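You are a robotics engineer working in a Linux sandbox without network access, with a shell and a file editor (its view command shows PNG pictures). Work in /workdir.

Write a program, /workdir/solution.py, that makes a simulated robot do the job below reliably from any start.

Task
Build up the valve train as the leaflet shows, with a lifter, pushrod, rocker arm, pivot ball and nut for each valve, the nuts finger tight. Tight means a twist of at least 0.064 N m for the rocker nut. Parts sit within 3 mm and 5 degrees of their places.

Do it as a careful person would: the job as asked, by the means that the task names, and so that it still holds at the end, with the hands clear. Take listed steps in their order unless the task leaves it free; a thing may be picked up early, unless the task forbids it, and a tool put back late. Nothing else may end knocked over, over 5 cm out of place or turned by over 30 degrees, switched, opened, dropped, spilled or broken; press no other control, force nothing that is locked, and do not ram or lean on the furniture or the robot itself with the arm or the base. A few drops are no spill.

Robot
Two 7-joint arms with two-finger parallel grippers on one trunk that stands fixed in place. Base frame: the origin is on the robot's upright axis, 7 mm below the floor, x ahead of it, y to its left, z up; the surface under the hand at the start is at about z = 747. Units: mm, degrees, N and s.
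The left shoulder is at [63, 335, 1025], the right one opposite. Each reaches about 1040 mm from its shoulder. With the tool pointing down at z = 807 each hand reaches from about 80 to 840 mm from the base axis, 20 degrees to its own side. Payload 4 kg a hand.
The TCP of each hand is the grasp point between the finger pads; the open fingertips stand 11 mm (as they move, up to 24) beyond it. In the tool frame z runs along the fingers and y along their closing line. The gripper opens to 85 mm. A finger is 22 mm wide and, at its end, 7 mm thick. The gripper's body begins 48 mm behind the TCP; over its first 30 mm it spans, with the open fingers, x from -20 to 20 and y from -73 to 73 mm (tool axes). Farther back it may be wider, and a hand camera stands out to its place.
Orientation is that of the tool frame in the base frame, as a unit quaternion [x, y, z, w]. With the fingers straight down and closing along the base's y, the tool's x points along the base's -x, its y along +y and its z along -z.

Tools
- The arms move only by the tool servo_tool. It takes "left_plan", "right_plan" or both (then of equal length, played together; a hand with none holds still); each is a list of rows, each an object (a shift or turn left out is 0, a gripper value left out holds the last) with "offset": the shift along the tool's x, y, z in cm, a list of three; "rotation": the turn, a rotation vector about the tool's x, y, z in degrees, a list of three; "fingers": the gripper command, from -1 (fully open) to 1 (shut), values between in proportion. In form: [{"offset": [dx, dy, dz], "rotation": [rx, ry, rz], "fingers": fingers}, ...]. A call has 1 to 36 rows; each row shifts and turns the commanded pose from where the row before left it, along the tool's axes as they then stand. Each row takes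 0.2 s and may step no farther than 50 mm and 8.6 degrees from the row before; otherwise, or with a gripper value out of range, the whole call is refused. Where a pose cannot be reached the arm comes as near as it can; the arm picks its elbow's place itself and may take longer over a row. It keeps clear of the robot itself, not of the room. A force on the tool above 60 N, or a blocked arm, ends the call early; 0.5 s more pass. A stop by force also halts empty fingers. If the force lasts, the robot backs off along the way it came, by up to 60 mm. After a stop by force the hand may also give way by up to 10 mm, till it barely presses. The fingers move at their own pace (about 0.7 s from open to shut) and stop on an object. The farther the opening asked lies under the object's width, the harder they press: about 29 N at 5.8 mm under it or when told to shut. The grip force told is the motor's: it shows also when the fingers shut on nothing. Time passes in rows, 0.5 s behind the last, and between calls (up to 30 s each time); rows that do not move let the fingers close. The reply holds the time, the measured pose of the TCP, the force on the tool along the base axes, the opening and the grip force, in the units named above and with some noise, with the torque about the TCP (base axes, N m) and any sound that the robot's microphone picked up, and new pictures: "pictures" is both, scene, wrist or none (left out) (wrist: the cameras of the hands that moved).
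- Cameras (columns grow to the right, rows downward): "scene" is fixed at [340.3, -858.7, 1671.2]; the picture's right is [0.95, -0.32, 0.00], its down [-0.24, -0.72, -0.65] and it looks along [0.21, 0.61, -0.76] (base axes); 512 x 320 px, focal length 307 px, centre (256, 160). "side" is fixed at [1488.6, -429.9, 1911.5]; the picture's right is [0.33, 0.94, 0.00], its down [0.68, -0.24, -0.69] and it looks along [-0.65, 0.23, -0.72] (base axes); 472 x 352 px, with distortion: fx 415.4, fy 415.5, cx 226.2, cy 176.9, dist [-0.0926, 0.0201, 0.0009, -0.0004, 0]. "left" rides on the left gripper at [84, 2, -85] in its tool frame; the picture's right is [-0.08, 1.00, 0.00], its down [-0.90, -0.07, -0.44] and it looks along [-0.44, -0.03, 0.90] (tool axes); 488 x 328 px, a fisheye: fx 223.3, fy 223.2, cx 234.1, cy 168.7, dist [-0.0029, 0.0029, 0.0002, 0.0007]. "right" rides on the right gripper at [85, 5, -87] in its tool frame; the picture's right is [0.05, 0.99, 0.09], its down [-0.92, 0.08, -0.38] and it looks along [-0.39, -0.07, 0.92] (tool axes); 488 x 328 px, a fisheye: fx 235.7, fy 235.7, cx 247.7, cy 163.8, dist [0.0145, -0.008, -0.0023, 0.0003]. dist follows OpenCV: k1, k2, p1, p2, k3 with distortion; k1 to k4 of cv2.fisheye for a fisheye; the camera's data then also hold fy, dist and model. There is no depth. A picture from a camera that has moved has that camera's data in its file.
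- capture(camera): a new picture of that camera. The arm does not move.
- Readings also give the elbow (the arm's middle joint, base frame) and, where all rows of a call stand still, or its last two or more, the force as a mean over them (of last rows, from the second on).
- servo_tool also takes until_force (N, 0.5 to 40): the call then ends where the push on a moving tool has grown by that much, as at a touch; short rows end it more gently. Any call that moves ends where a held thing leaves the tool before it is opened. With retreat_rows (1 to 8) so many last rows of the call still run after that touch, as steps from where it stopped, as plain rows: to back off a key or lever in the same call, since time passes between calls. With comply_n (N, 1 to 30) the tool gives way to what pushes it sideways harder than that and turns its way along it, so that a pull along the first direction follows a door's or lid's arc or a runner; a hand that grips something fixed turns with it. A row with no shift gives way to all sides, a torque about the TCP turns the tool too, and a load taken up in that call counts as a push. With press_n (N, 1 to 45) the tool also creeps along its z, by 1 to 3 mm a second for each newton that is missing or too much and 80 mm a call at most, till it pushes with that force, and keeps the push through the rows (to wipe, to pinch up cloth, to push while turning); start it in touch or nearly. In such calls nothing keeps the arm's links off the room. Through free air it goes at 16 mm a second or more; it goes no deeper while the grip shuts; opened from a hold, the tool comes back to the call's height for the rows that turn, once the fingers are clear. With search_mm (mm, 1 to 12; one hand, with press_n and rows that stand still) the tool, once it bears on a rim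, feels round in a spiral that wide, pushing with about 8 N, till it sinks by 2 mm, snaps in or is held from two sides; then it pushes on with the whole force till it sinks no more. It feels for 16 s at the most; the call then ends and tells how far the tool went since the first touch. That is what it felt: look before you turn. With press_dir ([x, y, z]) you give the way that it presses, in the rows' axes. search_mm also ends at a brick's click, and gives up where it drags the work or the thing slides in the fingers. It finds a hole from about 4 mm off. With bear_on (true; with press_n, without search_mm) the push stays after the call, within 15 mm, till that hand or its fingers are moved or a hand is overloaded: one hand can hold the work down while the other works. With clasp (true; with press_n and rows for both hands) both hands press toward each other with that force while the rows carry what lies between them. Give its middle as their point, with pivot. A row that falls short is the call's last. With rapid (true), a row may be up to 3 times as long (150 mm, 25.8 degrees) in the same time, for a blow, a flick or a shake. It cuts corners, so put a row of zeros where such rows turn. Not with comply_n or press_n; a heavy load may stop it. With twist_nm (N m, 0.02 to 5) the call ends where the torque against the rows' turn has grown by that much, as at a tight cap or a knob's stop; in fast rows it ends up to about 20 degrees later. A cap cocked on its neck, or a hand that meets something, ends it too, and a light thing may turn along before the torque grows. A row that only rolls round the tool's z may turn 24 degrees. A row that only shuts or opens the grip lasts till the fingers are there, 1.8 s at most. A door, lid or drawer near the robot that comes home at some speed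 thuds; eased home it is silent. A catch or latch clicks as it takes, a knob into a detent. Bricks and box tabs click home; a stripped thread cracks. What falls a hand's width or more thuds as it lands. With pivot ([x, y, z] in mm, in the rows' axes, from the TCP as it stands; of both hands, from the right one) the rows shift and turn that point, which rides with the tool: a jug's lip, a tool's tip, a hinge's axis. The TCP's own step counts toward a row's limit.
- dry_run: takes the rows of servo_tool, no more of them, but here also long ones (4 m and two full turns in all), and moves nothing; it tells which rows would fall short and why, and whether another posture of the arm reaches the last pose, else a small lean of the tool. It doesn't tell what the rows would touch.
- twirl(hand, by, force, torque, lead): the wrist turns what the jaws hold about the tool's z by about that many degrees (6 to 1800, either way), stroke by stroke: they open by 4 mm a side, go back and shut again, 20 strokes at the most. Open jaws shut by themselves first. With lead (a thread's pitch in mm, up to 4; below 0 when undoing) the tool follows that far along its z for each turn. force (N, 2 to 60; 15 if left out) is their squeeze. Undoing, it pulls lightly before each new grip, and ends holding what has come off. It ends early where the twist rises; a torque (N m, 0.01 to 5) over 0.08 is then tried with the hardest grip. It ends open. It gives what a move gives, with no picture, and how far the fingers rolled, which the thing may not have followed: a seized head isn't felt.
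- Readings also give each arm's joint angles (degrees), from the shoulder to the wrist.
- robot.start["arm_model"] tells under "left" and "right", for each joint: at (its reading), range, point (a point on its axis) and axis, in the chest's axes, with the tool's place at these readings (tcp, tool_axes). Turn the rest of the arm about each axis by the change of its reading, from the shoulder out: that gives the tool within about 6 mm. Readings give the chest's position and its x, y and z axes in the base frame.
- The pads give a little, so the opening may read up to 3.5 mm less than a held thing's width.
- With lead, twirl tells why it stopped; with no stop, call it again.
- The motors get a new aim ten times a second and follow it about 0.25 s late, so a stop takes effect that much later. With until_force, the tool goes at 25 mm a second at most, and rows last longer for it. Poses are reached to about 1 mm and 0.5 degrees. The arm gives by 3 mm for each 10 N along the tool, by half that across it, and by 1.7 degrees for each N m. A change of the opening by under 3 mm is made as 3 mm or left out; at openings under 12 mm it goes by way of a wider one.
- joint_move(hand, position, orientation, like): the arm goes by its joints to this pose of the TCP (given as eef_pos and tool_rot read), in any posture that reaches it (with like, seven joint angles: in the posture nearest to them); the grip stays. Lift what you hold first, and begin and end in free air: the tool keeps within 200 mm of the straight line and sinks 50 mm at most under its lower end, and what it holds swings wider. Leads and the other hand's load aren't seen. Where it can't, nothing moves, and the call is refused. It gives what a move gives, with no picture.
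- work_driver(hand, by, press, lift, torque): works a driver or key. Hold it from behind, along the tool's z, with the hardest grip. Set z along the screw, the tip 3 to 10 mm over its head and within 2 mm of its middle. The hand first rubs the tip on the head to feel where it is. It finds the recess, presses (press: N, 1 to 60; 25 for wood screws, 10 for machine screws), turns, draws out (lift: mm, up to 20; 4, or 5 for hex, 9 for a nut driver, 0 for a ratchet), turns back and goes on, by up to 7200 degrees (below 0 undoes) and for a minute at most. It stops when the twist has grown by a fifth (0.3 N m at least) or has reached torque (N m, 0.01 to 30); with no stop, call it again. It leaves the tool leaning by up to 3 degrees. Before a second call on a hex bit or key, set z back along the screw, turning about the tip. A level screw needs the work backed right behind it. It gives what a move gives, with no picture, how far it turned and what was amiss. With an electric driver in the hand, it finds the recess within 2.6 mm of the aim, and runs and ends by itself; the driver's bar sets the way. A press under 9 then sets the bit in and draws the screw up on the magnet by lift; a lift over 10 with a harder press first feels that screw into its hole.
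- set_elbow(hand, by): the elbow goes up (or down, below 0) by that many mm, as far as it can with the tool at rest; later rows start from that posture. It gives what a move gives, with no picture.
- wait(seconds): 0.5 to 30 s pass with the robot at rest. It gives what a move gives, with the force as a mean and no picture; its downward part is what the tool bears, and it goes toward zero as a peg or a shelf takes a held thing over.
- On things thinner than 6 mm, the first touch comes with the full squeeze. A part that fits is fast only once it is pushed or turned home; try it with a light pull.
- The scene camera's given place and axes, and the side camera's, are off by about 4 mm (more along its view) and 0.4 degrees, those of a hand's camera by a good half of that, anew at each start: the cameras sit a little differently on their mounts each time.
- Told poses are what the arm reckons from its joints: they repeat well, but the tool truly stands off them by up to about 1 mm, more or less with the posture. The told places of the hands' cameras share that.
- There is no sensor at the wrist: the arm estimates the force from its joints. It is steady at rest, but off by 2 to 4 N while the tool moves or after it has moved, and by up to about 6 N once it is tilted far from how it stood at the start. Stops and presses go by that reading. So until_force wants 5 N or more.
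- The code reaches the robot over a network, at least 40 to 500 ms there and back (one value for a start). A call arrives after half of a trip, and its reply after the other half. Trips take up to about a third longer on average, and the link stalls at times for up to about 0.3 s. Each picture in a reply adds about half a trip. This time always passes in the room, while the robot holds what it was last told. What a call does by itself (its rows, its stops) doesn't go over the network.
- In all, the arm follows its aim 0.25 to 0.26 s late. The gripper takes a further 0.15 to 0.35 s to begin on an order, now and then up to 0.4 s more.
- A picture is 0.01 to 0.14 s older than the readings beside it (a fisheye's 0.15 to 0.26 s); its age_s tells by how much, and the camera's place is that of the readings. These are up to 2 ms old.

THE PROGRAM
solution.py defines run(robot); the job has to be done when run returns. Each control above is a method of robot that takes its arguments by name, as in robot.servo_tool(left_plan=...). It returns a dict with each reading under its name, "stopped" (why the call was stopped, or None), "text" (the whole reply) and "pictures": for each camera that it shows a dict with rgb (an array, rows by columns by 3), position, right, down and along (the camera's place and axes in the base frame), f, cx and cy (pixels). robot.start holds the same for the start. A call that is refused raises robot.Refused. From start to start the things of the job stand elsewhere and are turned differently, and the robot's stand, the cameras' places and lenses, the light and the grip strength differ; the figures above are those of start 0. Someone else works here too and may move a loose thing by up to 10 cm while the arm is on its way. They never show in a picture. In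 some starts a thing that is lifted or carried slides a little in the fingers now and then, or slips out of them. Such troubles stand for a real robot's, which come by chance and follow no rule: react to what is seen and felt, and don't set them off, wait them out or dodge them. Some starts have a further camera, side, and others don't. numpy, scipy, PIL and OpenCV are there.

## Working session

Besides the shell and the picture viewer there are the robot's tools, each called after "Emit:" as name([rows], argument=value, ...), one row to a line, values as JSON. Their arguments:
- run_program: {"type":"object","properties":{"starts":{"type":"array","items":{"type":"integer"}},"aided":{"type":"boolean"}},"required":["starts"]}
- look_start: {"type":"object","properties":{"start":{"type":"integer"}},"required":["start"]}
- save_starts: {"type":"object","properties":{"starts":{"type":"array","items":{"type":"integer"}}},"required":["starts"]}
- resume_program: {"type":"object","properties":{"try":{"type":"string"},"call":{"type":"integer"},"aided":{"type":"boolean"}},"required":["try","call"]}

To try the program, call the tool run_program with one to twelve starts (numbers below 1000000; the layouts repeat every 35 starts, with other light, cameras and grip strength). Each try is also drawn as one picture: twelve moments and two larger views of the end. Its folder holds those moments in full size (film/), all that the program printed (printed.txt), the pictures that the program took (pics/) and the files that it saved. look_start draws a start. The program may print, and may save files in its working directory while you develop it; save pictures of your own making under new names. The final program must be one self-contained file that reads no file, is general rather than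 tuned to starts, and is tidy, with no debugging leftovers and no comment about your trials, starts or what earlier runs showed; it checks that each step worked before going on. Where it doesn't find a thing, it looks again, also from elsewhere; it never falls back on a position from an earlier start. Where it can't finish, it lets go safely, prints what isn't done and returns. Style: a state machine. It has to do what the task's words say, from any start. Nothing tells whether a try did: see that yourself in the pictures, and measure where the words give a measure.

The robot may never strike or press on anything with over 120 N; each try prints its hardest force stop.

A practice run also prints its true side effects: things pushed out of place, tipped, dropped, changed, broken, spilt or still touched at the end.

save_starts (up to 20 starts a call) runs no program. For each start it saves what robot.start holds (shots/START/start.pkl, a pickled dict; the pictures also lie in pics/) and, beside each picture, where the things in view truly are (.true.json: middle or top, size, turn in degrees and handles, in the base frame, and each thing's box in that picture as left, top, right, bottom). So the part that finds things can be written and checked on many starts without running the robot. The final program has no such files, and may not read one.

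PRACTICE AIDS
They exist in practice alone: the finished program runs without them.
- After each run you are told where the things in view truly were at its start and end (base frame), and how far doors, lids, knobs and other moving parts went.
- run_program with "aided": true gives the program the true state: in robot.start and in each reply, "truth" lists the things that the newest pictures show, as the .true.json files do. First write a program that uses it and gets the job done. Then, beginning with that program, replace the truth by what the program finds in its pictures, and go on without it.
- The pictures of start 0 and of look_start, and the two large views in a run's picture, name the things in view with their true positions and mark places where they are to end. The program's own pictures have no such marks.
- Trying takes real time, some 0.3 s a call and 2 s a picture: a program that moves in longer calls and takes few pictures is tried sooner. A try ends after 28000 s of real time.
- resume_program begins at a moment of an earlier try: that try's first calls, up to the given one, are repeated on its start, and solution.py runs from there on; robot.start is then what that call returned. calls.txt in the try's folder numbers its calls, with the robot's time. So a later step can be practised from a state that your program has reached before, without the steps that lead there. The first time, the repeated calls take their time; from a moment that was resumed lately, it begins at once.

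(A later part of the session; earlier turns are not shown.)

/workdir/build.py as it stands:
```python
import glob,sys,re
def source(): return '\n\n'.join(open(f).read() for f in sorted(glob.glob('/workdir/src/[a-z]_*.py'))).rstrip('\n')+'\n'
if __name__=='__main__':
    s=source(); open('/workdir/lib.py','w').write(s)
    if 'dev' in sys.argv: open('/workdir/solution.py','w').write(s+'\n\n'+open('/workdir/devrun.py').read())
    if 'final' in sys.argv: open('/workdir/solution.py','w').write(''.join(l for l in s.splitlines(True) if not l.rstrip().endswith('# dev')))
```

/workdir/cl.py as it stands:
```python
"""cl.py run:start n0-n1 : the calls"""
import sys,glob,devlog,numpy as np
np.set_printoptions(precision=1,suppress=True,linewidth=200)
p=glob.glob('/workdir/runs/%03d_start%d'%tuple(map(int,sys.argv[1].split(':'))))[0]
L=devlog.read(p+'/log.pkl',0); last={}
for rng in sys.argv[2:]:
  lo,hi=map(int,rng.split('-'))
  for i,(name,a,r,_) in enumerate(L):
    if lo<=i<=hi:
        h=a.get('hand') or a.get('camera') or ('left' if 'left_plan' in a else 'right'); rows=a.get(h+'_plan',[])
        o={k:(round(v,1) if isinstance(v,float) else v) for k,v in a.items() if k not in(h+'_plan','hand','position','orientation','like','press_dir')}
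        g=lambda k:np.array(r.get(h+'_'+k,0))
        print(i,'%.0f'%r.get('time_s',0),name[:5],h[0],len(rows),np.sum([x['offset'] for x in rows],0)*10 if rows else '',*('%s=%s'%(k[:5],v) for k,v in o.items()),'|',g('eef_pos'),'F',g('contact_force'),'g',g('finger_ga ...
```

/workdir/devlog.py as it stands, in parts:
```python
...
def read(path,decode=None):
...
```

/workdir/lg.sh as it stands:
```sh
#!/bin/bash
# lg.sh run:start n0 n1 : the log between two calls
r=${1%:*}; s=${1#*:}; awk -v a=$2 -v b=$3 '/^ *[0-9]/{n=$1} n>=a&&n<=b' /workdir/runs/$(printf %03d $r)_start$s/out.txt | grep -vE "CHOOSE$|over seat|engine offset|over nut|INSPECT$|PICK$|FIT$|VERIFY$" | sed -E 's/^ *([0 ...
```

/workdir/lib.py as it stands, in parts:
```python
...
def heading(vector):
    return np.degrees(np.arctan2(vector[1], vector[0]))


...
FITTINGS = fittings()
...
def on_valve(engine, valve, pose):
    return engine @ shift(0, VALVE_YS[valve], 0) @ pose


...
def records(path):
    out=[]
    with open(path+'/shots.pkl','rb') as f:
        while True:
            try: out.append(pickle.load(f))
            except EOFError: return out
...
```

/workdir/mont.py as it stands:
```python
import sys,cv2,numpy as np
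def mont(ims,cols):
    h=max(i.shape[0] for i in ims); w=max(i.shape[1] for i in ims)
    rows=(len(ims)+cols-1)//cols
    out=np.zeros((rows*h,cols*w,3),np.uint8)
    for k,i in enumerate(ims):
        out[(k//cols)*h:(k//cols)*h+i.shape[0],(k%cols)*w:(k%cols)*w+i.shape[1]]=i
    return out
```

```bash
cd /workdir && cat src/j_steps.py
```

```text
# ---------------------------------------------------------------------------- single steps

TABLE_HEIGHT, THREAD_PITCH, FINGER_TIGHT = 740, 1.5, 0.11


def parked(bench, arm):
    side = np.sign(arm.shoulder[1])
    place = arm.shoulder + 420 * bearing(65 * side)
    return frame((*place[:2], bench.table_z + 400), bearing(65 * side - 90), -Z)


def tour(bench, arm, lap):
    """Pictures of this arm's half of the table; later laps look from nearer and from elsewhere."""
    side = np.sign(arm.shoulder[1])
    ys = (0, 210, 420) if lap == 0 else (10 + 50 * (lap % 2), 190, 330, 470)
    front, back = (-170, 110) if lap == 0 else (-130 - 50 * (lap % 2), 70 + 70 * (lap % 2))
    stops = [((x, side * y, 0), 300 if lap else 410, -Z, -X) for x, row in ((front, ys), (back, ys[::-1])) for y in row]
    stops += [((0, 0, 170), 250, (0.5, -0.4 * side, -1), -side * Y), ((0, 0, 170), 250, (0.2, 0, -1), side * Y)]
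    views = []
    for target, *how in stops:
        with contextlib.suppress(Trouble):
            views.append(bench.look_at(arm, apply(rigid(bench.engine), target), *how))
    return views


def measure_bench(bench, views):
    """Measures the engine, the cameras' mounts and the table from pictures taken with open fingers."""
    for mount in {view.mount for view in views}:
        mount.correct(spot_pads([view for view in views if view.mount is mount]))
    for view in views:
        mask_fingers(view, OPEN)
    engine = calibrate(views, bench.engine, (10, 8, 6, 4, 3, 2, 2, 1.5))
    note("engine", engine[:3, 3], "s%.3f" % scale_of(engine), agreement(views, ENGINE, engine))  # dev
    if agreement(views, ENGINE, engine) < 0.5:
        raise Trouble("the engine does not show clearly")
    bench.engine, bench.table = engine, Table(views, engine)


def take_stock(bench, views, wanted):
    """Notes where the wanted parts lie, and other places worth a look, among them where parts lay before."""
    for view in views:
        view.screens = bench.table.screens
    found = find_parts(views, bench.table, wanted) if wanted else []
    earlier = [replace(part, score=0.6) for part in bench.loose if part.score > SURE]
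    bench.loose, bench.hunches = [], []
    for kind, count in wanted.items():
        parts = bench.unfitted(of_kind(kind, found + earlier))
        bench.loose += parts[:count]
        bench.hunches += parts[count:count + 5]
    note("found", [(p.kind.name[:3], round(p.score, 2)) for p in found if p.score < 0.7], len(found))  # dev


def close_views(bench, arm, place):
    """Two near pictures of a place, from either side of the line to the engine."""
    local = apply(inverse(bench.engine), place)
    inward = unit((apply(bench.engine, np.clip(local, *np.transpose(BLOCK))) - place) * (1, 1, 0) + 1e-3 * X)
    aside = np.cross(Z, inward)
    aside *= np.sign(aside @ (place - arm.pose[:3, 3]))
    return [bench.look_at(arm, place, 185, 0.33 * (inward + way * aside) - Z) for way in (1, -1)]


def ends_told_apart(bench, arm, part, views):
    """The lifter or pivot ball with its top at the right end; in doubt it is looked at from the ends that show."""
    top_shows, axis = cup_shows if part.kind is LIFTER else broad_face_shows, unit(part.pose[:3, 2])
    for end in 1, -1:
        if end * axis[2] > -0.3 and (abs(top_shows(views, part)) < 0.6 or abs(axis[2]) < 0.3):
            with contextlib.suppress(NoWay):
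                views = [*views, bench.look_at(arm, part.centre, 175, -end * axis - 0.9 * Z)]
    note("ends", "%.2f" % top_shows(views, part), len(views), shot=(views[-1], part), shot2=(views[-2], part))  # dev
    if top_shows(views, part) > -0.05:
        return part
    return replace(settled(bench.table, firm_up(views, part.flipped)), score=part.score)


def search(bench, views, kind, place, radius, count=1):
    """The parts of a kind that near pictures show about a place."""
    cells = bench.table.cells(2.5)
    cells = cells[np.linalg.norm((cells - place)[:, :2], axis=1) < radius]
    fixed = find_in_fixtures(views, bench.table, cells, [kind])
    lying = find_lying([view.halved() for view in views], bench.table, cells, {kind: count}, fixed)
    lying = [polished(views, bench.table, part) for part in lying]
    lying = [part for part in lying if not out_of_place(bench.table, part, 2)]
    return bench.unfitted(settled(bench.table, part) for part in fixed + lying)


def seen_again(view, part):
    """The part as one more picture shows it, shifted and turned on its ground."""
    offsets = box(np.arange(-5, 5.1, 0.7), np.arange(-5, 5.1, 0.7), (0,))
    scores = likeness([view], part.kind, part.pose, offsets) - 0.02 * np.linalg.norm(offsets, axis=1)
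    near = Part(part.kind, shift(offsets[scores.argmax()]) @ part.pose)
    return refine([view], near, (2, 1.5), (1, 1, 0.01, 0.01, 0.01, 3))


def seen_in_hand(view, held, upset):
    """The held part, slid and swivelled between the pads if a picture clearly shows it so.

    A part is likeliest to sag; only one that may have been upset is sought far from how it was taken.
    """
    def swivelled(angle):
        return turn_about(17 * Z, angle * Y) @ held.pose

    play, travel = (1.0, 0) if held.kind is PUSHROD else (2.5, 7.2)
    slides = box(np.arange(-travel, travel + 0.1, 0.6), (0,), np.arange(-travel, travel + 0.1, 0.9))
    swivels = np.arange(-90, 90.1, play) if upset else np.arange(-15, 15.1, play / 2)
    moves = slides @ view.tool[:3, :3].T
    scores = np.array([likeness([view], held.kind, view.tool @ swivelled(angle), moves) for angle in swivels])
    change = np.hypot(np.linalg.norm(moves * np.where(moves * Z < 0, 0.45, 1), axis=1), 0.8 * swivels[:, None] / play)
    doubt = 0.13 * np.minimum(change, change ** 2)
    i, j = np.unravel_index((scores - (0.5 * np.tanh(2 * doubt) if upset else doubt)).argmax(), scores.shape)
    note("in hand", slides[j, ::2], swivels[i], "%.2f" % scores[i, j])  # dev
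    if scores[i, j] < 0.18 and not upset:
        raise Trouble(f"the {held.kind.name} does not show in the fingers as it was taken")
    return Part(held.kind, shift(slides[j]) @ swivelled(swivels[i]), scores[i, j]) if scores[i, j] > 0.6 else held


def engine_offset(bench, view, held=None):
    """How this one picture shows the engine shifted, which is the arm's own error in this posture."""
    def sights(values):
        return [(view, ENGINE, inverse(view.pose) @ shift(values) @ bench.engine)]

    view.screens = [(part.kind.shape, part.pose) for part in bench.fitted.values()]
    view.screens += [(held.kind.shape, view.tool @ held.pose)] if held else []
    offset = align(sights, np.zeros(3), (0.7, 0.7, 0.4), (3, 2, 2))
    note("engine offset", offset)  # dev
    return shift(offset)


def grips_width(arm, width):
    return 0.85 * width - 3.5 < arm.gap < 1.16 * width + 1.5


def check_grip(arm, width):
    if not grips_width(arm, width):
        raise Trouble(f"the fingers stand {arm.gap:.0f} mm apart on a part {width:.0f} mm wide")


@contextlib.contextmanager
def retreating(arm, pose, gap):
    """Should the step go wrong, sets the fingers to this gap and draws the tool back to this pose."""
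    try:
        yield
    except Trouble:
        with contextlib.suppress(Trouble):
            arm.open_to(gap)
            arm.move(pose, step=10)
        raise


def aim(bench, plan):
    """Goes over the planned part, and gives the plan as a last look corrects it."""
    arm, part = plan.arm, plan.part
    arm.open_to(plan.opening)
    bench.travel(arm, [plan.over()])
    view = bench.look(arm)
    seen = seen_again(view, part)
    note("hover", seen.centre - part.centre, "%.2f" % seen.score, shot=(view, seen))  # dev
    bench.fingerprints += list(fingertips(plan.tool, np.array(plan.opening)))
    if seen.score < DOUBTFUL:
        if plan.push is not None:
            return plan
        raise Trouble(f"the {part.kind.name} is no longer where it was")
    steepness = 0 if part.bottom < part.centre[2] - 50 else unit(view.eye - part.centre)[2] ** 2
    slant = unit((view.eye - part.centre) * (1, 1, 0))
    moved = seen.centre - part.centre
    moved = shift(moved - (1 - steepness) * (moved @ slant) * slant)
    return replace(plan, part=Part(part.kind, moved @ part.pose), tool=moved @ plan.tool)


def reach_down(bench, plan):
    """Lowers the fingers to the planned pose, setting its height by touch if it is near the ground, and gives it."""
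    arm, tool, drop, lower = plan.arm, plan.tool, bench.drop(plan.tool, plan.opening), 0.0
    arm.move(plan.over(0.8))
    blocked = arm.feel(plan.over(0.12), 5, 8)
    if drop < 3 and not blocked:
        arm.settle(shift(3 * Z) @ tool)
        if arm.feel(shift(-(drop + 4) * Z) @ tool):
            lower = tool[2, 3] - drop - arm.pose[2, 3]
    note("touch", "%.1f %.1f" % (drop, lower), blocked)  # dev
    if blocked or lower < -3:
        raise Trouble(f"the fingers met something above the {plan.part.kind.name}")
    tool = shift(-lower * Z) @ tool
    arm.settle(tool)
    return tool


def take(bench, plan):
    """Goes down to the planned part and shuts the fingers on it."""
    arm = plan.arm
    with retreating(arm, plan.over(), plan.opening):
        tool = reach_down(bench, plan)
        arm.open_to(0)
        note("gap %.1f of %.1f" % (arm.gap, plan.width), arm.reading("contact_force"))  # dev
        check_grip(arm, plan.width)
    error = (inverse(arm.pose) @ tool)[:3, 3] * (1, 0, 1)
    arm.held = Part(plan.part.kind, shift(error) @ plan.held.pose)


def lift(bench, plan):
    """Lifts the part just taken off the ground or out of its sleeve."""
    arm, axis = plan.arm, plan.part.pose[:3, 2]
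    if plan.part.kind is not PUSHROD:
        arm.move(shift(10 * Z) @ arm.pose, step=10)
    elif abs(axis[2]) > 0.8:
        arm.move(shift(42 * axis * np.sign(axis[2])) @ arm.pose, step=10)
    else:
        overhang = 2 * np.linalg.norm(arm.held.centre - 17 * Z)
        arm.move(arm.drawn_in(shift((30 + overhang) * Z) @ arm.pose), step=10)
        view = bench.look(arm)
        check_grip(arm, plan.width)
        arm.held = seen_in_hand(view, arm.held, True)
        note("lifted", shot=(view, Part(arm.held.kind, view.tool @ arm.held.pose)))  # dev


def push_aside(bench, plan):
    """Sets the shut fingers behind the planned part and pushes it along the ground."""
    arm = plan.arm
    with retreating(arm, plan.over(), 0):
        tool = reach_down(bench, plan)
    arm.feel(shift(plan.push) @ tool, 4, 10)
    note("pushed", arm.pose[:3, 3] - tool[:3, 3])  # dev
    arm.move(shift(Z - 3 * unit(plan.push)) @ arm.pose, hover_over(arm.pose, 1, PUSH_RISE), step=10)


def low_stops(bench, arm, goal):
    """Tool poses just above the table on the way to a high goal, from which a part would not fall far; best first."""
    sink = Part(arm.held.kind, goal @ arm.held.pose).bottom - bench.table_z - 30
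    offsets = np.vstack([polygon(0, 0, -sink, radius, 16) for radius in (60, 90, 130, 170)])
    poses = np.array([shift(offset) @ goal for offset in offsets])
    before, after, direct = (np.linalg.norm((a - b)[..., :2, 3], axis=-1)
                             for a, b in ((poses, arm.pose), (poses, goal), (goal, arm.pose)))
    useful = (before < direct) & (after < direct - 40) & (arm.strain(poses) < 0.9)
    for i in np.argsort(before + 1.5 * after):
        if useful[i] and bench.clearance(arm, poses[i], arm.hand)[0] >= TRAVEL_MARGIN - 1:
            yield poses[i]


def bring(bench, arm, valve, width, upset):
    """Brings the held part over its seat, and gives the tool's poses for putting it there."""
    stations = on_valve(bench.engine, valve, FITTINGS[arm.held.kind].stations)
    options = itertools.islice(seatings(bench, arm, arm.held, width, [valve], 1.0), 5)
    goals = [stations[0] @ spin @ inverse(arm.held.pose) for _, _, spin in options]
    for stop in itertools.islice(low_stops(bench, arm, goals[0]) if goals else (), 3):
        way = bench.route(arm, stop)
        if way and np.array(sum(way, []))[:, 2, 3].max() < goals[0][2, 3] + 20:
            bench.travel(arm, [stop])
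            break
    stations = stations @ inverse(stations[0]) @ bench.travel(arm, goals) @ arm.held.pose
    view = bench.look(arm)
    check_grip(arm, width)
    arm.held = seen_in_hand(view, arm.held, upset)
    if arm.held.kind is BALL and broad_face_shows([view], Part(BALL, view.tool @ arm.held.pose)) < -0.35:
        arm.held = arm.held.flipped
    offset = engine_offset(bench, view, arm.held)
    note("over seat", shot=(view, Part(arm.held.kind, view.tool @ arm.held.pose), offset @ bench.engine))  # dev
    tools = offset @ stations @ inverse(arm.held.pose)
    if np.linalg.norm(rotation_between(arm.pose, tools[0])) > 10:
        raise Trouble(f"the {arm.held.kind.name} has turned in the fingers")
    arm.settle(tools[0])
    return tools


def slip_on(arm, goal, beyond, leeway):
    """Lowers the held part into its bore or over its stud, feeling round if it bears too soon."""
    def height():
        return arm.pose[2, 3] - goal[2, 3]

    start = arm.pose
    arm.feel(goal, 1.5)
    note("lowered", arm.pose[:3, 3] - goal[:3, 3], arm.reading("contact_force"))  # dev
    for width in 3, 5:
        if height() > leeway:
            arm.follow([], rest=3, press_n=7, search_mm=width, press_dir=list(-arm.pose[2, :3]))
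            note("searched", arm.pose[:3, 3] - goal[:3, 3], arm.reading("contact_force"), str(arm.link.readings["stopped"])[30:70])  # dev
    if height() > leeway or np.linalg.norm((arm.pose - goal)[:2, 3]) > 7:
        arm.move(shift((start - arm.pose)[2, 3] * Z) @ arm.pose, step=10)
        raise Trouble(f"the {arm.held.kind.name} does not go down into its place")
    if height() > beyond + 3:
        arm.feel(shift(-height() * Z) @ arm.pose, 1.5, 8)


def stand_in_cup(arm, above, upright, leaning):
    """Feels the pushrod's foot into the lifter's cup and leans the rod into its guide."""
    for aside in 0, 7, -7, 14, -14:
        error = shift(aside * bearing(heading(above[:3, 1]) + 90))
        if aside:
            arm.move(shift((above - arm.pose)[2, 3] * Z) @ arm.pose, error @ above, step=8)
        touched = arm.feel(error @ shift(-10 * Z) @ upright, 1.5)
        height = arm.pose[2, 3] - upright[2, 3]
        note("foot", touched, arm.pose[:3, 3] - upright[:3, 3], arm.reading("contact_force"))  # dev
        if touched and (-2.5 if aside else -5) < height < 5:
            arm.move(shift(Z) @ arm.pose, shift(height * Z) @ leaning, step=4)
            return
    raise Trouble("the pushrod's foot missed the lifter's cup")


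def back_off(bench, arm):
    """Draws the hand up or back, whichever leaves more room."""
    ways = [arm.drawn_in(pose) for pose in (shift(30 * Z) @ arm.pose, arm.pose @ shift(0, 0, -30))]
    rooms = [bench.clearance(arm, glide(arm.pose, way, 8)[1:], hand_balls(round(arm.gap))).min() for way in ways]
    arm.move(ways[np.minimum(rooms, 3).argmax()], step=10)


def let_go(arm, width):
    """Opens the fingers; gives the part as it was last held."""
    part = Part(arm.held.kind, arm.pose @ arm.held.pose, SURE)
    arm.open_to(width + 10)
    arm.held = None
    return part


def fit(bench, arm, valve, width, upset):
    """Puts the held part in its place, and gives it as it was last held."""
    kind = arm.held.kind
    tools = bring(bench, arm, valve, width, upset)
    with retreating(arm, tools[0], 0):
        if kind is PUSHROD:
            stand_in_cup(arm, *tools)
        else:
            beyond, leeway = {LIFTER: (0, 19), ROCKER: (3, 11), BALL: (0, 5), NUT: (4, 7.5)}[kind]
            slip_on(arm, shift(-beyond * Z) @ tools[1], beyond, leeway)
    return let_go(arm, width)


def seated(bench, kind, valve):
    """A part as it sits once it has been put on."""
    ways = FITTINGS[kind]
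    return Part(kind, on_valve(bench.engine, valve, ways.stations[-1] if kind is NUT else ways.seat), SURE)


def seat_views(bench, arm, part):
    """Slanting pictures of a part on the engine, each taken only when it is asked for."""
    for side in 0.3, -0.3:
        with contextlib.suppress(Trouble):
            yield bench.look_at(arm, part.centre, 200, rigid(bench.engine)[:3, :3] @ (0.6, side, -1))


def seen_in_place(view, part):
    """Whether the picture shows the part just where it should be."""
    turns = spins(24)[:4] if part.kind is NUT else spins(1)
    fits = [refine([view], Part(part.kind, part.pose @ spin), (3, 2), (1, 1, 1, 1, 1, 3)) for spin in turns]
    seen = best_first(fits)[0]
    note("seated", "%.2f" % seen.score, seen.centre - part.centre, rotation_between(part.pose, seen.pose), shot=(view, part))  # dev
    right_way_up = part.kind is not LIFTER or cup_shows([view], seen) > 0.05
    return right_way_up and seen.score > 0.42 and np.linalg.norm(seen.centre - part.centre) < 4


def free_spots(bench, arm, taker):
    """Tool poses that set the held part down on bare table within easy reach of the taker, best first."""
    spots_ = bench.table.cells(30, 70)
    around = np.vstack([polygon(0, 0, 22, 25, 6), polygon(0, 0, 22, 55, 12), polygon(0, 0, 90, 90, 16)])
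    room = bench.room((spots_[:, None] + around).reshape(-1, 3), np.full(len(spots_) * len(around), 20.0))
    spots_ = spots_[(room.reshape(len(spots_), -1).min(1) > 0) & (spots_[:, 2] < bench.table_z + 1)]
    tool = resting_turn(arm.held)[0]
    lying = Part(arm.held.kind, tool @ arm.held.pose)
    fingers = hand_balls(round(arm.gap + 10))
    lowest = min(lying.bottom, (apply(tool, fingers[:, :3])[:, 2] - fingers[:, 3]).min())
    turns = spins(12) @ shift(*-lying.centre[:2], 6 - lowest) @ tool
    tools = np.array([shift(spot) @ turns for spot in spots_]).reshape(-1, 4, 4)
    probes = np.array([turn(180 * Y) @ turn(35 * bearing(way)) for way in range(0, 360, 90)])
    awkward = [np.minimum(*(taker.strain(shift(spot + 30 * Z) @ probes @ spin) for spin in spins(2))).mean()
               for spot in spots_]
    strain = arm.strain(tools)
    costs = np.linalg.norm(tools[:, :3, 3] - arm.pose[:3, 3], axis=1) + 400 * np.repeat(awkward, 12) + 100 * strain
    costs += 0.5 * np.abs(arm.postures(tools)[2] - arm.joints).max(1)
    for i in np.argsort(costs):
        if strain[i] < 0.9 and bench.clearance(arm, tools[i], fingers)[0] > 5:
            yield tools[i]


def set_down(bench, arm, taker):
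    """Lays the held part on the table, as nearly the right way up as the hand allows."""
    above = bench.travel(arm, free_spots(bench, arm, taker))
    arm.feel(shift(-16 * Z) @ above)
    arm.move(shift(0.7 * Z) @ arm.pose)
    return let_go(arm, arm.gap + 4)


def nut_grips(arm, nut):
    """Tool poses from which this arm can turn the nut, each with its cost, best first."""
    grip = frame(nut.centre + 3 * Z, nut.pose[:3, 0], -Z) @ spins(6)
    hinge = bearing(heading(nut.centre - arm.shoulder) - 90)
    leans = np.repeat(np.arange(9), len(grip))
    grips = np.concatenate([turn_about(grip[0, :3, 3], lean * hinge) @ grip for lean in range(9)]) @ shift(-17 * Z)
    strain, rolls = arm.strain(grips @ shift(-20 * Z)), np.abs(arm.postures(grips)[2][:, 6])
    costs = 20 * strain + 4 * leans + 0.1 * rolls
    return [(costs[i], grips[i]) for i in np.argsort(costs) if strain[i] < 1.05 and rolls[i] < 60]


def run_down(bench, arm, grip):
    """Turns a nut down its stud from this tool pose, and tells whether it came finger tight."""
    scale = scale_of(bench.engine)
    arm.open_to(30 * scale)
    bench.travel(arm, [grip @ shift(-22 * Z)])
    grip = engine_offset(bench, arm.look()) @ grip
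    above = grip @ shift(-20 * Z)
    arm.settle(above)
    with retreating(arm, above, 30 * scale):
        if arm.feel(grip, 4, 8):
            raise Trouble("the fingers met something on their way round the nut")
        arm.settle(grip)
        for _ in range(6):
            reply = arm.link.call("twirl", hand=arm.side, by=720, lead=THREAD_PITCH * scale, torque=FINGER_TIGHT)
            note("twirl", reply["fingers rolled"], arm.pose[:3, 3] - grip[:3, 3], arm.joints.round(), reply["stopped"])  # dev
            if reply["stopped"]:
                break
    arm.move(shift((above - arm.pose)[:3, 3]) @ arm.pose, step=10)
    return "torque asked for" in str(reply["stopped"])


def feel_top(arm, seat):
    """How far the shut fingers feel the top of a nut above where it is when the nut is on this seat."""
    def proud():
        return apply(arm.pose, tip_reach(0) * Z)[2] - apply(seat, NUT.shape.high)[2]

    arm.open_to(0)
    above = arm.pose
    arm.feel(above @ shift((proud() + 7) * Z))
    height = proud()
    note("nut top", "%.1f" % height)  # dev
    arm.move(above, step=10)
    return height
```

```bash
cd /workdir && cat src/k_job.py
```

```text
# ---------------------------------------------------------------------------- the job


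class State(enum.Enum):
    LOCATE = enum.auto()
    SURVEY = enum.auto()
    RECOUNT = enum.auto()
    CHOOSE = enum.auto()
    INSPECT = enum.auto()
    PUSH = enum.auto()
    PICK = enum.auto()
    SET_DOWN = enum.auto()
    FIT = enum.auto()
    VERIFY = enum.auto()
    REGRIP = enum.auto()
    TIGHTEN = enum.auto()
    RECOVER = enum.auto()
    FINISH = enum.auto()
    END = enum.auto()


class Job:
    """The state machine: each state is a method that gives the next state."""

    MOST_LAPS, MOST_FIT_TRIES, MOST_SETBACKS = 6, 4, 12

    def __init__(self, robot):
        self.link = Link(robot)
        self.arms = [Arm(self.link, side) for side in ("right", "left")]
        self.bench = self.target = self.plan = None
        self.views = [View(robot.start["pictures"]["scene"], Mount()), *(arm.first_view for arm in self.arms)]
        self.laps = self.setbacks = self.fit_tries = 0
        self.slack_nuts = set()

    def run(self, state=State.LOCATE):
        while state is not State.END:
            try:
                note(state.name, job=self)  # dev
                state = getattr(self, state.name.lower())()
            except Trouble as trouble:
                print(f"{state.name}: {trouble}")
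                self.setbacks += 1
                if isinstance(trouble, NoWay):
                    self.bench.cramped = True
                state = State.RECOVER if self.setbacks <= self.MOST_SETBACKS + 3 else State.FINISH

    def open_valves(self, kind):
        return [valve for valve in range(len(VALVE_YS)) if (kind, valve) not in self.bench.fitted]

    def wanted(self):
        return {kind: len(self.open_valves(kind)) for kind in KINDS if self.open_valves(kind)}

    def record(self, kind, valve, part):
        """Notes that this part, or none, sits in a valve's seat for its kind."""
        self.bench.fitted.pop((kind, valve), None)
        self.slack_nuts.discard(valve if kind is NUT else None)
        if part:
            self.bench.fitted[kind, valve] = part
            if kind is NUT:
                self.slack_nuts.add(valve)

    def employ(self, arm):
        """Parks the other arm, so that only one is ever over the table."""
        if arm is not self.arm:
            self.bench.travel(self.arm, [parked(self.bench, self.arm)])
            self.arm = arm
        return arm

    def plan_for(self, part):
        """The best way to go on with a part: straight to its seat unless that is very awkward, else by shifting it."""
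        def best(planner, **more):
            plans = [plan for arm in self.arms if (plan := planner(self.bench, arm, part, **more))]
            return min(plans, key=lambda plan: plan.cost + 8 * (plan.arm is not self.arm), default=None)

        direct = best(direct_plan, valves=self.open_valves(part.kind))
        if direct and direct.cost < SHIFTING_COST:
            return direct
        shifting = best(shifting_plan)
        if direct and not (shifting and shifting.cost + SHIFTING_COST < direct.cost):
            return direct
        return shifting or best(pushing_plan)

    def locate(self):
        """Finds the engine roughly in the pictures at hand."""
        self.bench = Bench(spot_engine(self.views, TABLE_HEIGHT)[0])
        for arm in self.arms:
            arm.swing(parked(self.bench, arm))
        return State.SURVEY

    def survey(self):
        """Looks over the whole table for the engine, the trays and the parts still wanted."""
        bench = self.bench
        views = [view for arm in self.arms for view in tour(bench, self.employ(arm), self.laps)]
        self.laps += 1
        if bench.table is None:
            self.views = self.views[:3] + views[self.laps % 3::3]
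            views += [arm.first_view for arm in self.arms]
            measure_bench(bench, views)
        elif len(trays := find_trays(views, bench.engine)) >= len(bench.table.trays):
            bench.table.trays = trays
        take_stock(bench, views, self.wanted())
        return State.RECOUNT if self.setbacks and self.plan else State.CHOOSE

    def recount(self):
        """Looks at the row of seats being filled: a lost part may have dropped into one, or upset another."""
        kind = self.plan.part.kind
        for valve in self.open_valves(NUT) if kind is NUT else range(len(VALVE_YS)):
            part = seated(self.bench, kind, valve)
            arm = self.employ(min(self.arms, key=lambda arm: np.linalg.norm(arm.shoulder - self.bench.engine[:3, 3])))
            there = any(seen_in_place(view, part) for view in seat_views(self.bench, arm, part))
            self.record(kind, valve, part if there else None)
        return State.CHOOSE

    def choose(self):
        """Picks what comes next, in the leaflet's order."""
        if self.setbacks > self.MOST_SETBACKS or not (self.wanted() or self.slack_nuts):
            return State.FINISH
        if self.slack_nuts:
            return State.TIGHTEN
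        parts = of_kind(next(iter(self.wanted())), self.bench.loose + self.bench.hunches)
        if not parts:
            return State.SURVEY if self.laps < self.MOST_LAPS else State.FINISH
        self.target = max(parts, key=lambda part: (min(part.score, SURE), part is self.target, abs(part.centre[1])))
        return State.INSPECT

    def inspect(self):
        """Measures the chosen part from near by, and plans how to take it."""
        bench, guess = self.bench, self.target
        plan = self.plan_for(guess) if guess in bench.loose and guess.score > LIKELY else None
        arm = plan.arm if plan else min(self.arms, key=lambda arm: np.linalg.norm(arm.shoulder - guess.centre))
        try:
            views = close_views(bench, self.employ(arm), guess.centre)
        except NoWay:
            if guess in bench.loose:
                raise
            return State.CHOOSE
        finally:
            (bench.loose if guess in bench.loose else bench.hunches).remove(guess)
        found = search(bench, views, guess.kind, guess.centre, 20)
        if found and np.linalg.norm(found[0].centre - guess.centre) > 8:
            found = search(bench, views, guess.kind, found[0].centre, 25)
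        note("inspect", guess.kind.name, guess.centre, "%.2f" % guess.score, [(p.centre - guess.centre, round(p.score, 2)) for p in found[:2]],  # dev
             shot=(views[0], (found or [guess])[0]), shot2=(views[1], (found or [guess])[0]))  # dev
        if not found or found[0].score < min(0.6, 0.68 - 0.04 * self.laps):
            known = len(bench.loose)
            found = search(bench, views, guess.kind, guess.centre, 130, 3)
            bench.loose = sift(bench.loose + [part for part in found if part.score > SURE])
            note("wide", [(p.centre, round(p.score, 2)) for p in found])  # dev
            self.setbacks += len(bench.loose) > known
            vanished = guess.score >= SURE and len(bench.loose) <= known
            return State.SURVEY if vanished and not self.laps else State.CHOOSE
        self.target = ends_told_apart(bench, arm, found[0], views) if guess.kind in (LIFTER, BALL) else found[0]
        bench.loose = [part for part in bench.loose if not part.overlaps(self.target)] + [self.target]
        plan = self.plan_for(self.target)
        if plan is None:
            self.target.score = min(guess.score, SURE) - 0.1
            raise NoWay(f"no way to take the {guess.kind.name}")
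        note("plan", describe(plan))  # dev
        self.plan = plan
        return State.PICK if plan.push is None else State.PUSH

    def push(self):
        """Pushes a part out of a place that leaves the fingers no room."""
        self.employ(self.plan.arm)
        push_aside(self.bench, aim(self.bench, self.plan))
        self.target.pose = shift(self.plan.push) @ self.target.pose
        self.setbacks += 1
        return State.CHOOSE

    def pick(self):
        self.employ(self.plan.arm)
        take(self.bench, aim(self.bench, self.plan))
        self.bench.loose.remove(self.target)
        self.fit_tries = 0
        lift(self.bench, self.plan)
        inject(self)  # dev
        return State.SET_DOWN if self.plan.valve is None else State.FIT

    def set_down(self):
        """Lays the held part where it can be taken afresh."""
        kind = self.arm.held.kind
        seats = [seated(self.bench, kind, valve).centre for valve in self.open_valves(kind)]
        taker = min(self.arms, key=lambda arm: np.linalg.norm(seats - arm.shoulder, axis=1).min())
        self.target = set_down(self.bench, self.arm, taker)
        self.bench.loose.append(self.target)
        back_off(self.bench, self.arm)
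        self.setbacks += 1
        return State.CHOOSE

    def fit(self):
        self.fit_tries += 1
        part = fit(self.bench, self.arm, self.plan.valve, self.plan.width, upset=self.fit_tries > 1)
        self.plan = replace(self.plan, part=part, tool=self.arm.pose, opening=round(self.arm.gap))
        self.target = seated(self.bench, part.kind, self.plan.valve)
        if part.kind is NUT:
            self.target.pose = self.target.pose @ turn(heading((inverse(self.target.pose) @ part.pose)[:3, 0]) * Z)
        self.record(part.kind, self.plan.valve, self.target)
        return State.VERIFY

    def verify(self):
        """Looks whether the part just put on sits right; a nut that stays doubtful is judged by tightening it."""
        part = self.target
        with contextlib.suppress(Trouble):
            back_off(self.bench, self.arm)
        views = []
        for view in itertools.chain([self.bench.look(self.arm)], seat_views(self.bench, self.arm, part)):
            if seen_in_place(view, part):
                return self.progress()
            views.append(view)
        if part.kind is LIFTER and cup_shows(views, part) < 0:
            self.plan.part = self.plan.part.flipped
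        print(f"VERIFY: the {part.kind.name} does not show in its place")
        self.setbacks += 1
        return State.CHOOSE if part.kind is NUT and self.fit_tries > 1 else State.REGRIP

    def regrip(self):
        """Takes a part that has not gone home again where it was let go."""
        plan, stations = self.plan, FITTINGS[self.target.kind].stations
        self.arm.open_to(plan.opening)
        try:
            self.bench.travel(self.arm, [plan.over()])
            take(self.bench, plan)
        except Trouble as trouble:
            print(f"REGRIP: {trouble}")
            return State.SURVEY
        finally:
            self.record(self.target.kind, plan.valve, None)
        self.arm.move(shift((stations[0] - stations[-1])[2, 3] * Z) @ self.arm.pose, step=4)
        return self.next_with_held()

    def tighten(self):
        """Turns a nut finger tight, and feels whether it has gone all the way down."""
        valve = min(self.slack_nuts)
        nut, seat = self.bench.fitted[NUT, valve], on_valve(self.bench.engine, valve, FITTINGS[NUT].seat)
        grips = [(cost + 10 * (arm is not self.arm), arm, grip)
                 for arm in self.arms for cost, grip in nut_grips(arm, nut)]
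        if not grips:
            raise Trouble("no hand can reach the nut from above")
        _, arm, grip = min(grips, key=lambda choice: choice[0])
        note("lean %.0f" % angle_between(grip[:3, 2], -Z), arm.side)  # dev
        tight = run_down(self.bench, self.employ(arm), grip)
        proud = feel_top(arm, seat)
        nut.pose = shift(max(proud, 0) * Z) @ seat
        if proud < -5:
            self.record(NUT, valve, None)
            raise Trouble("there is no nut on the stud")
        if proud > 3 or not tight:
            raise Trouble("the nut is not down and tight")
        self.slack_nuts.remove(valve)
        return self.progress()

    def progress(self):
        self.laps, self.setbacks, self.bench.cramped = 0, 0, False
        return State.CHOOSE

    def next_with_held(self):
        """Whether to try once more to fit the held part, or to lay it down."""
        arm, plan = self.arm, self.plan
        if plan.valve is None or self.fit_tries >= self.MOST_FIT_TRIES or self.setbacks > self.MOST_SETBACKS:
            return State.SET_DOWN
        return State.FIT if any(seatings(self.bench, arm, arm.held, plan.width, [plan.valve], 1.0)) else State.SET_DOWN

    def recover(self):
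        """Gets clear after a step went wrong; if the held part is gone, the whole table is looked over again."""
        arm, lost = self.arm, False
        if arm.held:
            arm.open_to(0)
            if lost := not grips_width(arm, self.plan.width):
                let_go(arm, max(arm.gap, self.plan.width))
        with contextlib.suppress(Trouble):
            back_off(self.bench, arm)
        if self.bench.table is None:
            return State.LOCATE if self.laps < self.MOST_LAPS else State.FINISH
        if arm.held:
            return self.next_with_held()
        return State.SURVEY if lost or self.setbacks % 4 == 0 else State.CHOOSE

    def finish(self):
        """Lets go of what is held, clears the hands and tells what is left undone."""
        arm = self.arm
        with contextlib.suppress(Trouble):
            if arm.held:
                arm.feel(shift((self.bench.table_z - arm.pose[2, 3]) * Z) @ arm.pose, 4, 8)
                let_go(arm, arm.gap)
                back_off(self.bench, arm)
        with contextlib.suppress(Trouble):
            self.bench.travel(arm, [parked(self.bench, arm)])
        for kind, count in self.wanted().items():
            print(f"Not done: {count} x {kind.name} not put on")
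        for valve in self.slack_nuts:
            print(f"Not done: the nut of valve {valve + 1} is not tight")
        return State.END


def run(robot):
    Job(robot).run()
```

```bash
cd /workdir && cat ok.py; cat tt.py; ls runs 2>/dev/null | tail -3; ls | head -100 | tr '\n' ' '
```

```text
"""ok.py RUN : end state by the last truth seen at each seat; slips"""
from dv import *
import re
for d in sorted(glob.glob('/workdir/runs/%03d_start*'%int(sys.argv[1])),key=lambda p:int(p.split('start')[1])):
    L=devlog.read(d+'/log.pkl',0); R=[r for r in records(d) if r['tag']=='state']
    if not R: print(d,'no table'); continue
    E=R[-1]['engine']; bad=[]; worst=0
    for k in KINDS:
        for v in range(4):
            c=on_valve(E,v,FITTINGS[k].seat)[:3,3]; last=None
            for i,e in enumerate(L):
                for t in e[2].get('truth',[]):
                    if k.name in t['name'] and not(k is ROCKER and 'nut' in t['name']) and np.linalg.norm(t['centre']-c)<22: last=(i,t)
            if last is None:
                if k is not NUT: bad.append(f'{k.name}{v} unseen')
                continue
            off=np.linalg.norm(last[1]['centre']-c); tilt=last[1].get('tilt',0)
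            if k in(PUSHROD,NUT): tilt=min(tilt,180-tilt)
            tilt=abs(tilt-16*(k is PUSHROD))
            if k is not NUT and (off>2.6 or tilt>4): bad.append(f'{k.name}{v} @{last[0]} off {off:.1f} tilt {tilt:.0f}')
            elif k is not NUT: worst=max(worst,off)
    slips=[]
    for i,e in enumerate(L):
        if 'left the tool' in str(e[2].get('stopped')):
            h='left' if 'left hand' in e[2]['stopped'] else 'right'; slips.append('%d:%s'%(i,apply(inverse(rigid(E)),e[2][h+'_eef_pos']).round().astype(int)))
    print(d.split('start')[1],'worst %.1f'%worst,bad or 'OK','slips',*slips)
"""tt.py run:start name n0-n1 : changes of the truth"""
import sys,glob,devlog
p=glob.glob('/workdir/runs/%03d_start%d'%tuple(map(int,sys.argv[1].split(':'))))[0]; lo,hi=map(int,sys.argv[3].split('-')); seen=set()
for i,e in enumerate(devlog.read(p+'/log.pkl',0)):
    now=[(tuple(int(c) for c in t['centre']),int(t.get('tilt',0)),int(t['yaw'])) for t in e[2].get('truth',[]) if sys.argv[2] in t['name']]
    new=[t for t in now if t[:2] not in seen]; seen|={t[:2] for t in now}
    if new and lo<=i<=hi: print(i,*new,end=' | ')
print()
028_start56
028_start57
028_start58
NOTES.md R.txt __pycache__ build.py cache calib.pkl calib2.pkl cl.py coarse.pkl collect.py crop.py devlog.py devrun.py dv.py e1.py ed.py inject.off k1.py layouts.txt lg.sh lib.py m1.py m2.py m3.py m4.py m5.py m6.py mont.py ms.py ok.py pics resume.txt runs sh.py shots show.py solution.py src src_bak1 src_bak2 start0 t1.py t10.py t11.py t12.py t13.py t14.py t15.py t16.py t17.py t18.py t19.py t2.py t20.py t21.py t22.py t23.py t24.py t25.py t26.py t27.py t28.py t29.py t3.py t30.py t31.py t32.py t33.py t34.py t35.py t36.py t37.py t38.py t39.py t4.py t40.py t41.py t42.py t43.py t44.py t45.py t46.py t47.py t48.py t49.py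 t5.py t50.py t51.py t52.py t53.py t54.py t55.py t56.py t57.py t58.py t59.py t6.py t60.py t61.py t62.py 
```

```bash
cd /workdir && cat > yaw.py <<'E'
"""yaw.py RUN.. : rocker yaw relative to the engine over time"""
from dv import *
for run in sys.argv[1:]:
  for d in sorted(glob.glob('/workdir/runs/%03d_start*'%int(run)),key=lambda p:int(p.split('start')[1])):
    try: L=devlog.read(d+'/log.pkl',0)
    except Exception as e: continue
    R=[r for r in records(d) if r['tag']=='state']
    if not R: continue
    E=R[-1]['engine']; out=[]
    ey=heading(E[:3,0])
    for v in range(4):
        c=on_valve(E,v,FITTINGS[ROCKER].seat)[:3,3]; seq=[]
        for i,e in enumerate(L):
            for t in e[2].get('truth',[]):
                if 'rocker' in t['name'] and 'nut' not in t['name'] and np.linalg.norm(t['centre']-c)<4:
                    y=round((t['yaw']-ey+90+180)%360-180,1)
                    if not seq or abs(seq[-1][1]-y)>0.6: seq.append((i,y))
        out.append(seq)
    print(d.split('runs/')[1], ' | '.join(' '.join('%d:%.1f'%s for s in q[-3:]) if os.environ.get('V') else '%.1f'%q[-1][1] if q else '-' for q in out))
E
python yaw.py 26 27; V=1 python yaw.py 28
```

```text
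026_start27 0.7 | -0.3 | -0.3 | -0.3
026_start28 0.3 | 0.3 | 0.3 | -0.7
026_start29 0.9 | -0.1 | -0.1 | -0.1
026_start31 -0.6 | 0.4 | -0.6 | -0.6
026_start32 - | - | - | -
026_start33 -0.5 | -0.5 | -0.5 | -0.5
026_start35 -0.3 | -0.3 | -0.3 | 0.7
026_start37 -0.4 | -0.4 | -0.4 | 0.6
026_start38 -0.0 | -0.0 | -0.0 | -0.0
026_start40 0.4 | 0.4 | 0.4 | 0.4
026_start44 0.4 | 0.4 | 0.4 | -0.6
026_start45 0.3 | 0.3 | 0.3 | 0.3
027_start32 -0.4 | -0.4 | -0.4 | -0.4
027_start36 0.4 | 0.4 | 0.4 | -0.6
027_start39 9.1 | 0.1 | 0.1 | 0.1
027_start41 0.4 | 0.4 | -0.6 | 0.4
027_start42 -0.0 | -0.0 | -0.0 | -0.0
027_start43 -0.3 | -0.3 | -0.3 | -0.3
027_start46 0.1 | 0.1 | 0.1 | 0.1
027_start47 - | - | - | -
027_start48 0.6 | 0.6 | -0.4 | -0.4
027_start49 0.6 | -0.4 | 1.6 | -0.4
027_start50 0.7 | -0.3 | 0.7 | -0.3
027_start51 -0.4 | -0.4 | -0.4 | -0.4
028_start39 361:0.1 | 390:0.1 | 525:0.1 | 333:0.1
028_start41 434:0.4 436:-0.6 | 464:0.4 465:-0.6 | 499:0.4 500:-0.6 501:0.4 | 524:0.4
028_start47 542:0.4 | 570:0.4 | 604:-0.6 | 655:0.4
028_start52 328:0.4 | 358:-0.6 359:0.4 | 418:0.4 709:-0.6 710:2.4 | 449:-0.6 450:0.4 709:1.4
028_start53 384:0.0 796:-5.0 | 410:0.0 729:-1.0 796:-3.0 | 353:0.0 | 435:0.0
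028_start54 609:0.4 | 576:0.4 | 637:0.4 | 669:-0.6 670:0.4
028_start55 321:0.1 | 380:0.1 | 353:0.1 | 404:0.1
028_start56 458:0.4 685:-0.6 686:0.4 | 361:-0.6 362:0.4 | 422:0.4 | 393:0.4
028_start57 560:-0.0 | 589:-0.0 | 616:-0.0 | 643:-0.0
028_start58 662:0.1 | 807:-0.9 | 832:0.1 | 688:0.1
```

```bash
cd /workdir && ./lg.sh 28:53 715 814 170; echo; python cl.py 28:53 790-802
```

```text
716 touch -0.1 0.0 False
718 gap 19.6 of 19.7 [0. 1.1 5.1]
726 in hand [-0.6 0. ] 1.25 0.98
728 lowered [-0.4 0.4 2.5] [-3.7 2.1 4. ]
731 seated 0.91 [-0.5 0.2 -0.6] [ 0.1 -0.3 -0.4]
731 TIGHTEN
731 lean 0 right
740 twirl 720.0 [-0.5 -0. -2.7] [31. 35. 3. 64. -1. 82. 28.] None
741 twirl 720.0 [-0.8 0.1 -6.4] [30. 35. 3. 64. -2. 82. 29.] None
742 twirl 720.0 [-0.3 0.1 -9.6] [30. 36. 3. 63. -1. 83. 30.] None
743 twirl 41.0 [ 0.1 -0.2 -9.9] [29. 36. 4. 64. -0. 82. 28.] the twist at the wrist rose to the torque asked for
747 nut top -0.6
758 inspect nut [ 397.9 -125.5 755.2] 1.27 [(([-0.1, 0.2, -0. ]), 1.45)]
758 plan r c29 p+20 r0 w20 o16 v0
763 hover [-0.1 -0.8 -0. ] 1.56
768 touch -0.2 -0.7 False
770 gap 19.6 of 19.7 [0. 2.2 0.6]
776 in hand [0.6 0. ] 0.0 1.02
779 lowered [ 0.3 0. 11. ] [-4.3 1.6 1.2]
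780 searched [-1.6 0.7 2.9] [-3.9 1.5 0.8] it sank and bears again, or is held fro
783 seated 1.27 [ 0.8 -0.1 -0.5] [0.1 0. 0.1]
783 TIGHTEN
783 lean 0 right
793 twirl 720.0 [-0.5 0.1 -3. ] [26. 31. -0. 70. 1. 79. 22.] None
794 twirl 720.0 [ 0. 0.1 -6.4] [26. 32. -1. 70. 2. 79. 22.] None
795 twirl 720.0 [-0.7 -1.2 -9.9] [ 60. 67. -112. 73. 73. 118. 175.] None
796 twirl 0.0 [-19.1 10.8 -16.3] [ 64. 46. -76. 76. 45. 92. 10.] the grip shut on nothing
800 nut top -0.9
TIGHTEN: the nut is not down and tight
801 RECOVER
802 TIGHTEN
802 lean 0 right
809 twirl 1.0 [0. 0.2 0.2] [ 58. 40. -62. 74. 35. 86. -32.] the twist at the wrist rose to the torque asked for
813 nut top -0.9
814 FINISH

790 2264 servo r 2 [0.2 0.4 2.3] | [ 527.   -94.4 1036. ] F [-0.8  1.7  2.9] g 32.4 
791 2266 servo r 6 [-0.1 -0.5 20.3] until=8 | [ 526.7  -93.6 1015.1] F [-1.7  1.4  1.6] g 32.4 
792 2267 servo r 2 [ 0.2  0.3 -0.6] | [ 527.1  -94.6 1015.8] F [-2.5  2.1  2. ] g 32.4 
793 2325 twirl r 0  by=720 lead=1.6 torqu=0.1 | [ 526.4  -93.8 1012.7] F [-1.6  1.4  1.7] g 26.0 
794 2384 twirl r 0  by=720 lead=1.6 torqu=0.1 | [ 526.9  -93.8 1009.3] F [-0.6  1.   0.6] g 26.0 
795 2445 twirl r 0  by=720 lead=1.6 torqu=0.1 | [ 526.2  -95.1 1005.8] F [-2.2  2.1  1.2] g 26.0 
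796 2461 twirl r 0  by=720 lead=1.6 torqu=0.1 | [507.8 -83.1 999.4] F [-2.7  2.   1.6] g 0.0 the grip shut on nothing
797 2463 servo r 5 [ 20.2   4.8 -37. ] | [ 526.9  -95.1 1035.4] F [-2.5  0.6  1.3] g 0.0 
798 2464 servo r 2 [0 0 0] | [ 527.   -94.9 1035.9] F [-2.1  1.   1.2] g 0.0 
799 2469 servo r 21 [ 0.  -0.  20.6] until=5.0 | [ 526.5  -93.9 1021.4] F [-0.9  1.8  3.1] g 0.0 stopped in row 18 (right hand): the force on the t
800 2470 servo r 7 [0.3 0.8 6.1] until=5.0 | [ 526.4  -94.  1021.4] F [-0.6  1.5  4.1] g 0.0 stopped in row 5 (right hand): the force on the to
801 2471 servo r 2 [  0.4   0.6 -14.5] | [ 526.9  -95.2 1036.6] F [-0.7  0.8  1.8] g 0.0 
802 2473 servo r 3 [ -0.9  -0.2 -30. ] | [ 526.8  -95.3 1065.7] F [-0.7  2.3  0.6] g 0.0 
```

```bash
cd /workdir && ./lg.sh 28:52 695 725 170; echo; python cl.py 28:52 704-712
```

```text
695 lowered [0.1 0.4 3.6] [-0.5 -0.3 7.7]
698 seated 1.03 [ 0.5 -0.2 -0.3] [-0.1 -0. -0.3]
698 TIGHTEN
698 lean 0 right
707 twirl 720.0 [-0.3 0.3 -2.4] [36. 31. 0. 73. -0. 76. 23.] None
708 twirl 720.0 [ 0.2 0.3 -4.4] [35. 31. 0. 73. 0. 75. 23.] None
709 twirl 220.0 [-18.6 11.6 -17.3] [ 73. 44. -72. 78. 43. 87. 6.] the grip shut on nothing
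TIGHTEN: the right hand fell short: stopped in row 5 (right hand): the held thing left the tool; the commanded pose is now the measured one
710 RECOVER
711 TIGHTEN
711 lean 0 right
718 twirl 579.0 [-0.2 0.1 -2.9] [ 50. 33. -26. 72. 14. 79. 22.] the twist at the wrist rose to the torque asked for
722 nut top -0.5

704 1992 servo r 2 [0 0 0] pictu=wrist | [ 484.   -23.1 1026.2] F [0.4 1.2 2.3] g 32.7 
705 1994 servo r 2 [ 0.2 -0.3  2. ] | [ 483.4  -22.6 1023.7] F [-0.3  1.4  1.4] g 32.3 
706 1996 servo r 5 [ 0.7  0.3 19.5] until=8 | [ 484.3  -22.9 1004.4] F [-0.4  1.1  1.2] g 32.3 
707 2054 twirl r 0  by=720 lead=1.6 torqu=0.1 | [ 483.8  -22.4 1001.8] F [1.6 1.3 1.2] g 26.4 
708 2113 twirl r 0  by=720 lead=1.6 torqu=0.1 | [484.3 -22.4 999.8] F [ 1.  -0.2  0. ] g 26.4 
709 2165 twirl r 0  by=720 lead=1.6 torqu=0.1 | [465.5 -11.1 986.9] F [-1.6  1.   0.1] g 2.3 the grip shut on nothing
710 2167 servo r 5 [ 18.6  10.1 -37.7] | [ 468.1  -11.4 1011.4] F [0.5 1.4 3.3] g 0.0 stopped in row 5 (right hand): the held thing left
711 2169 servo r 4 [ -1.3  -0.7 -30. ] | [ 468.8  -12.4 1040.2] F [1.1 1.6 0.2] g 0.0 
712 2171 servo r 2 [0 0 0] | [ 468.8  -12.3 1039.9] F [1.1 1.6 0.1] g 32.0 
```

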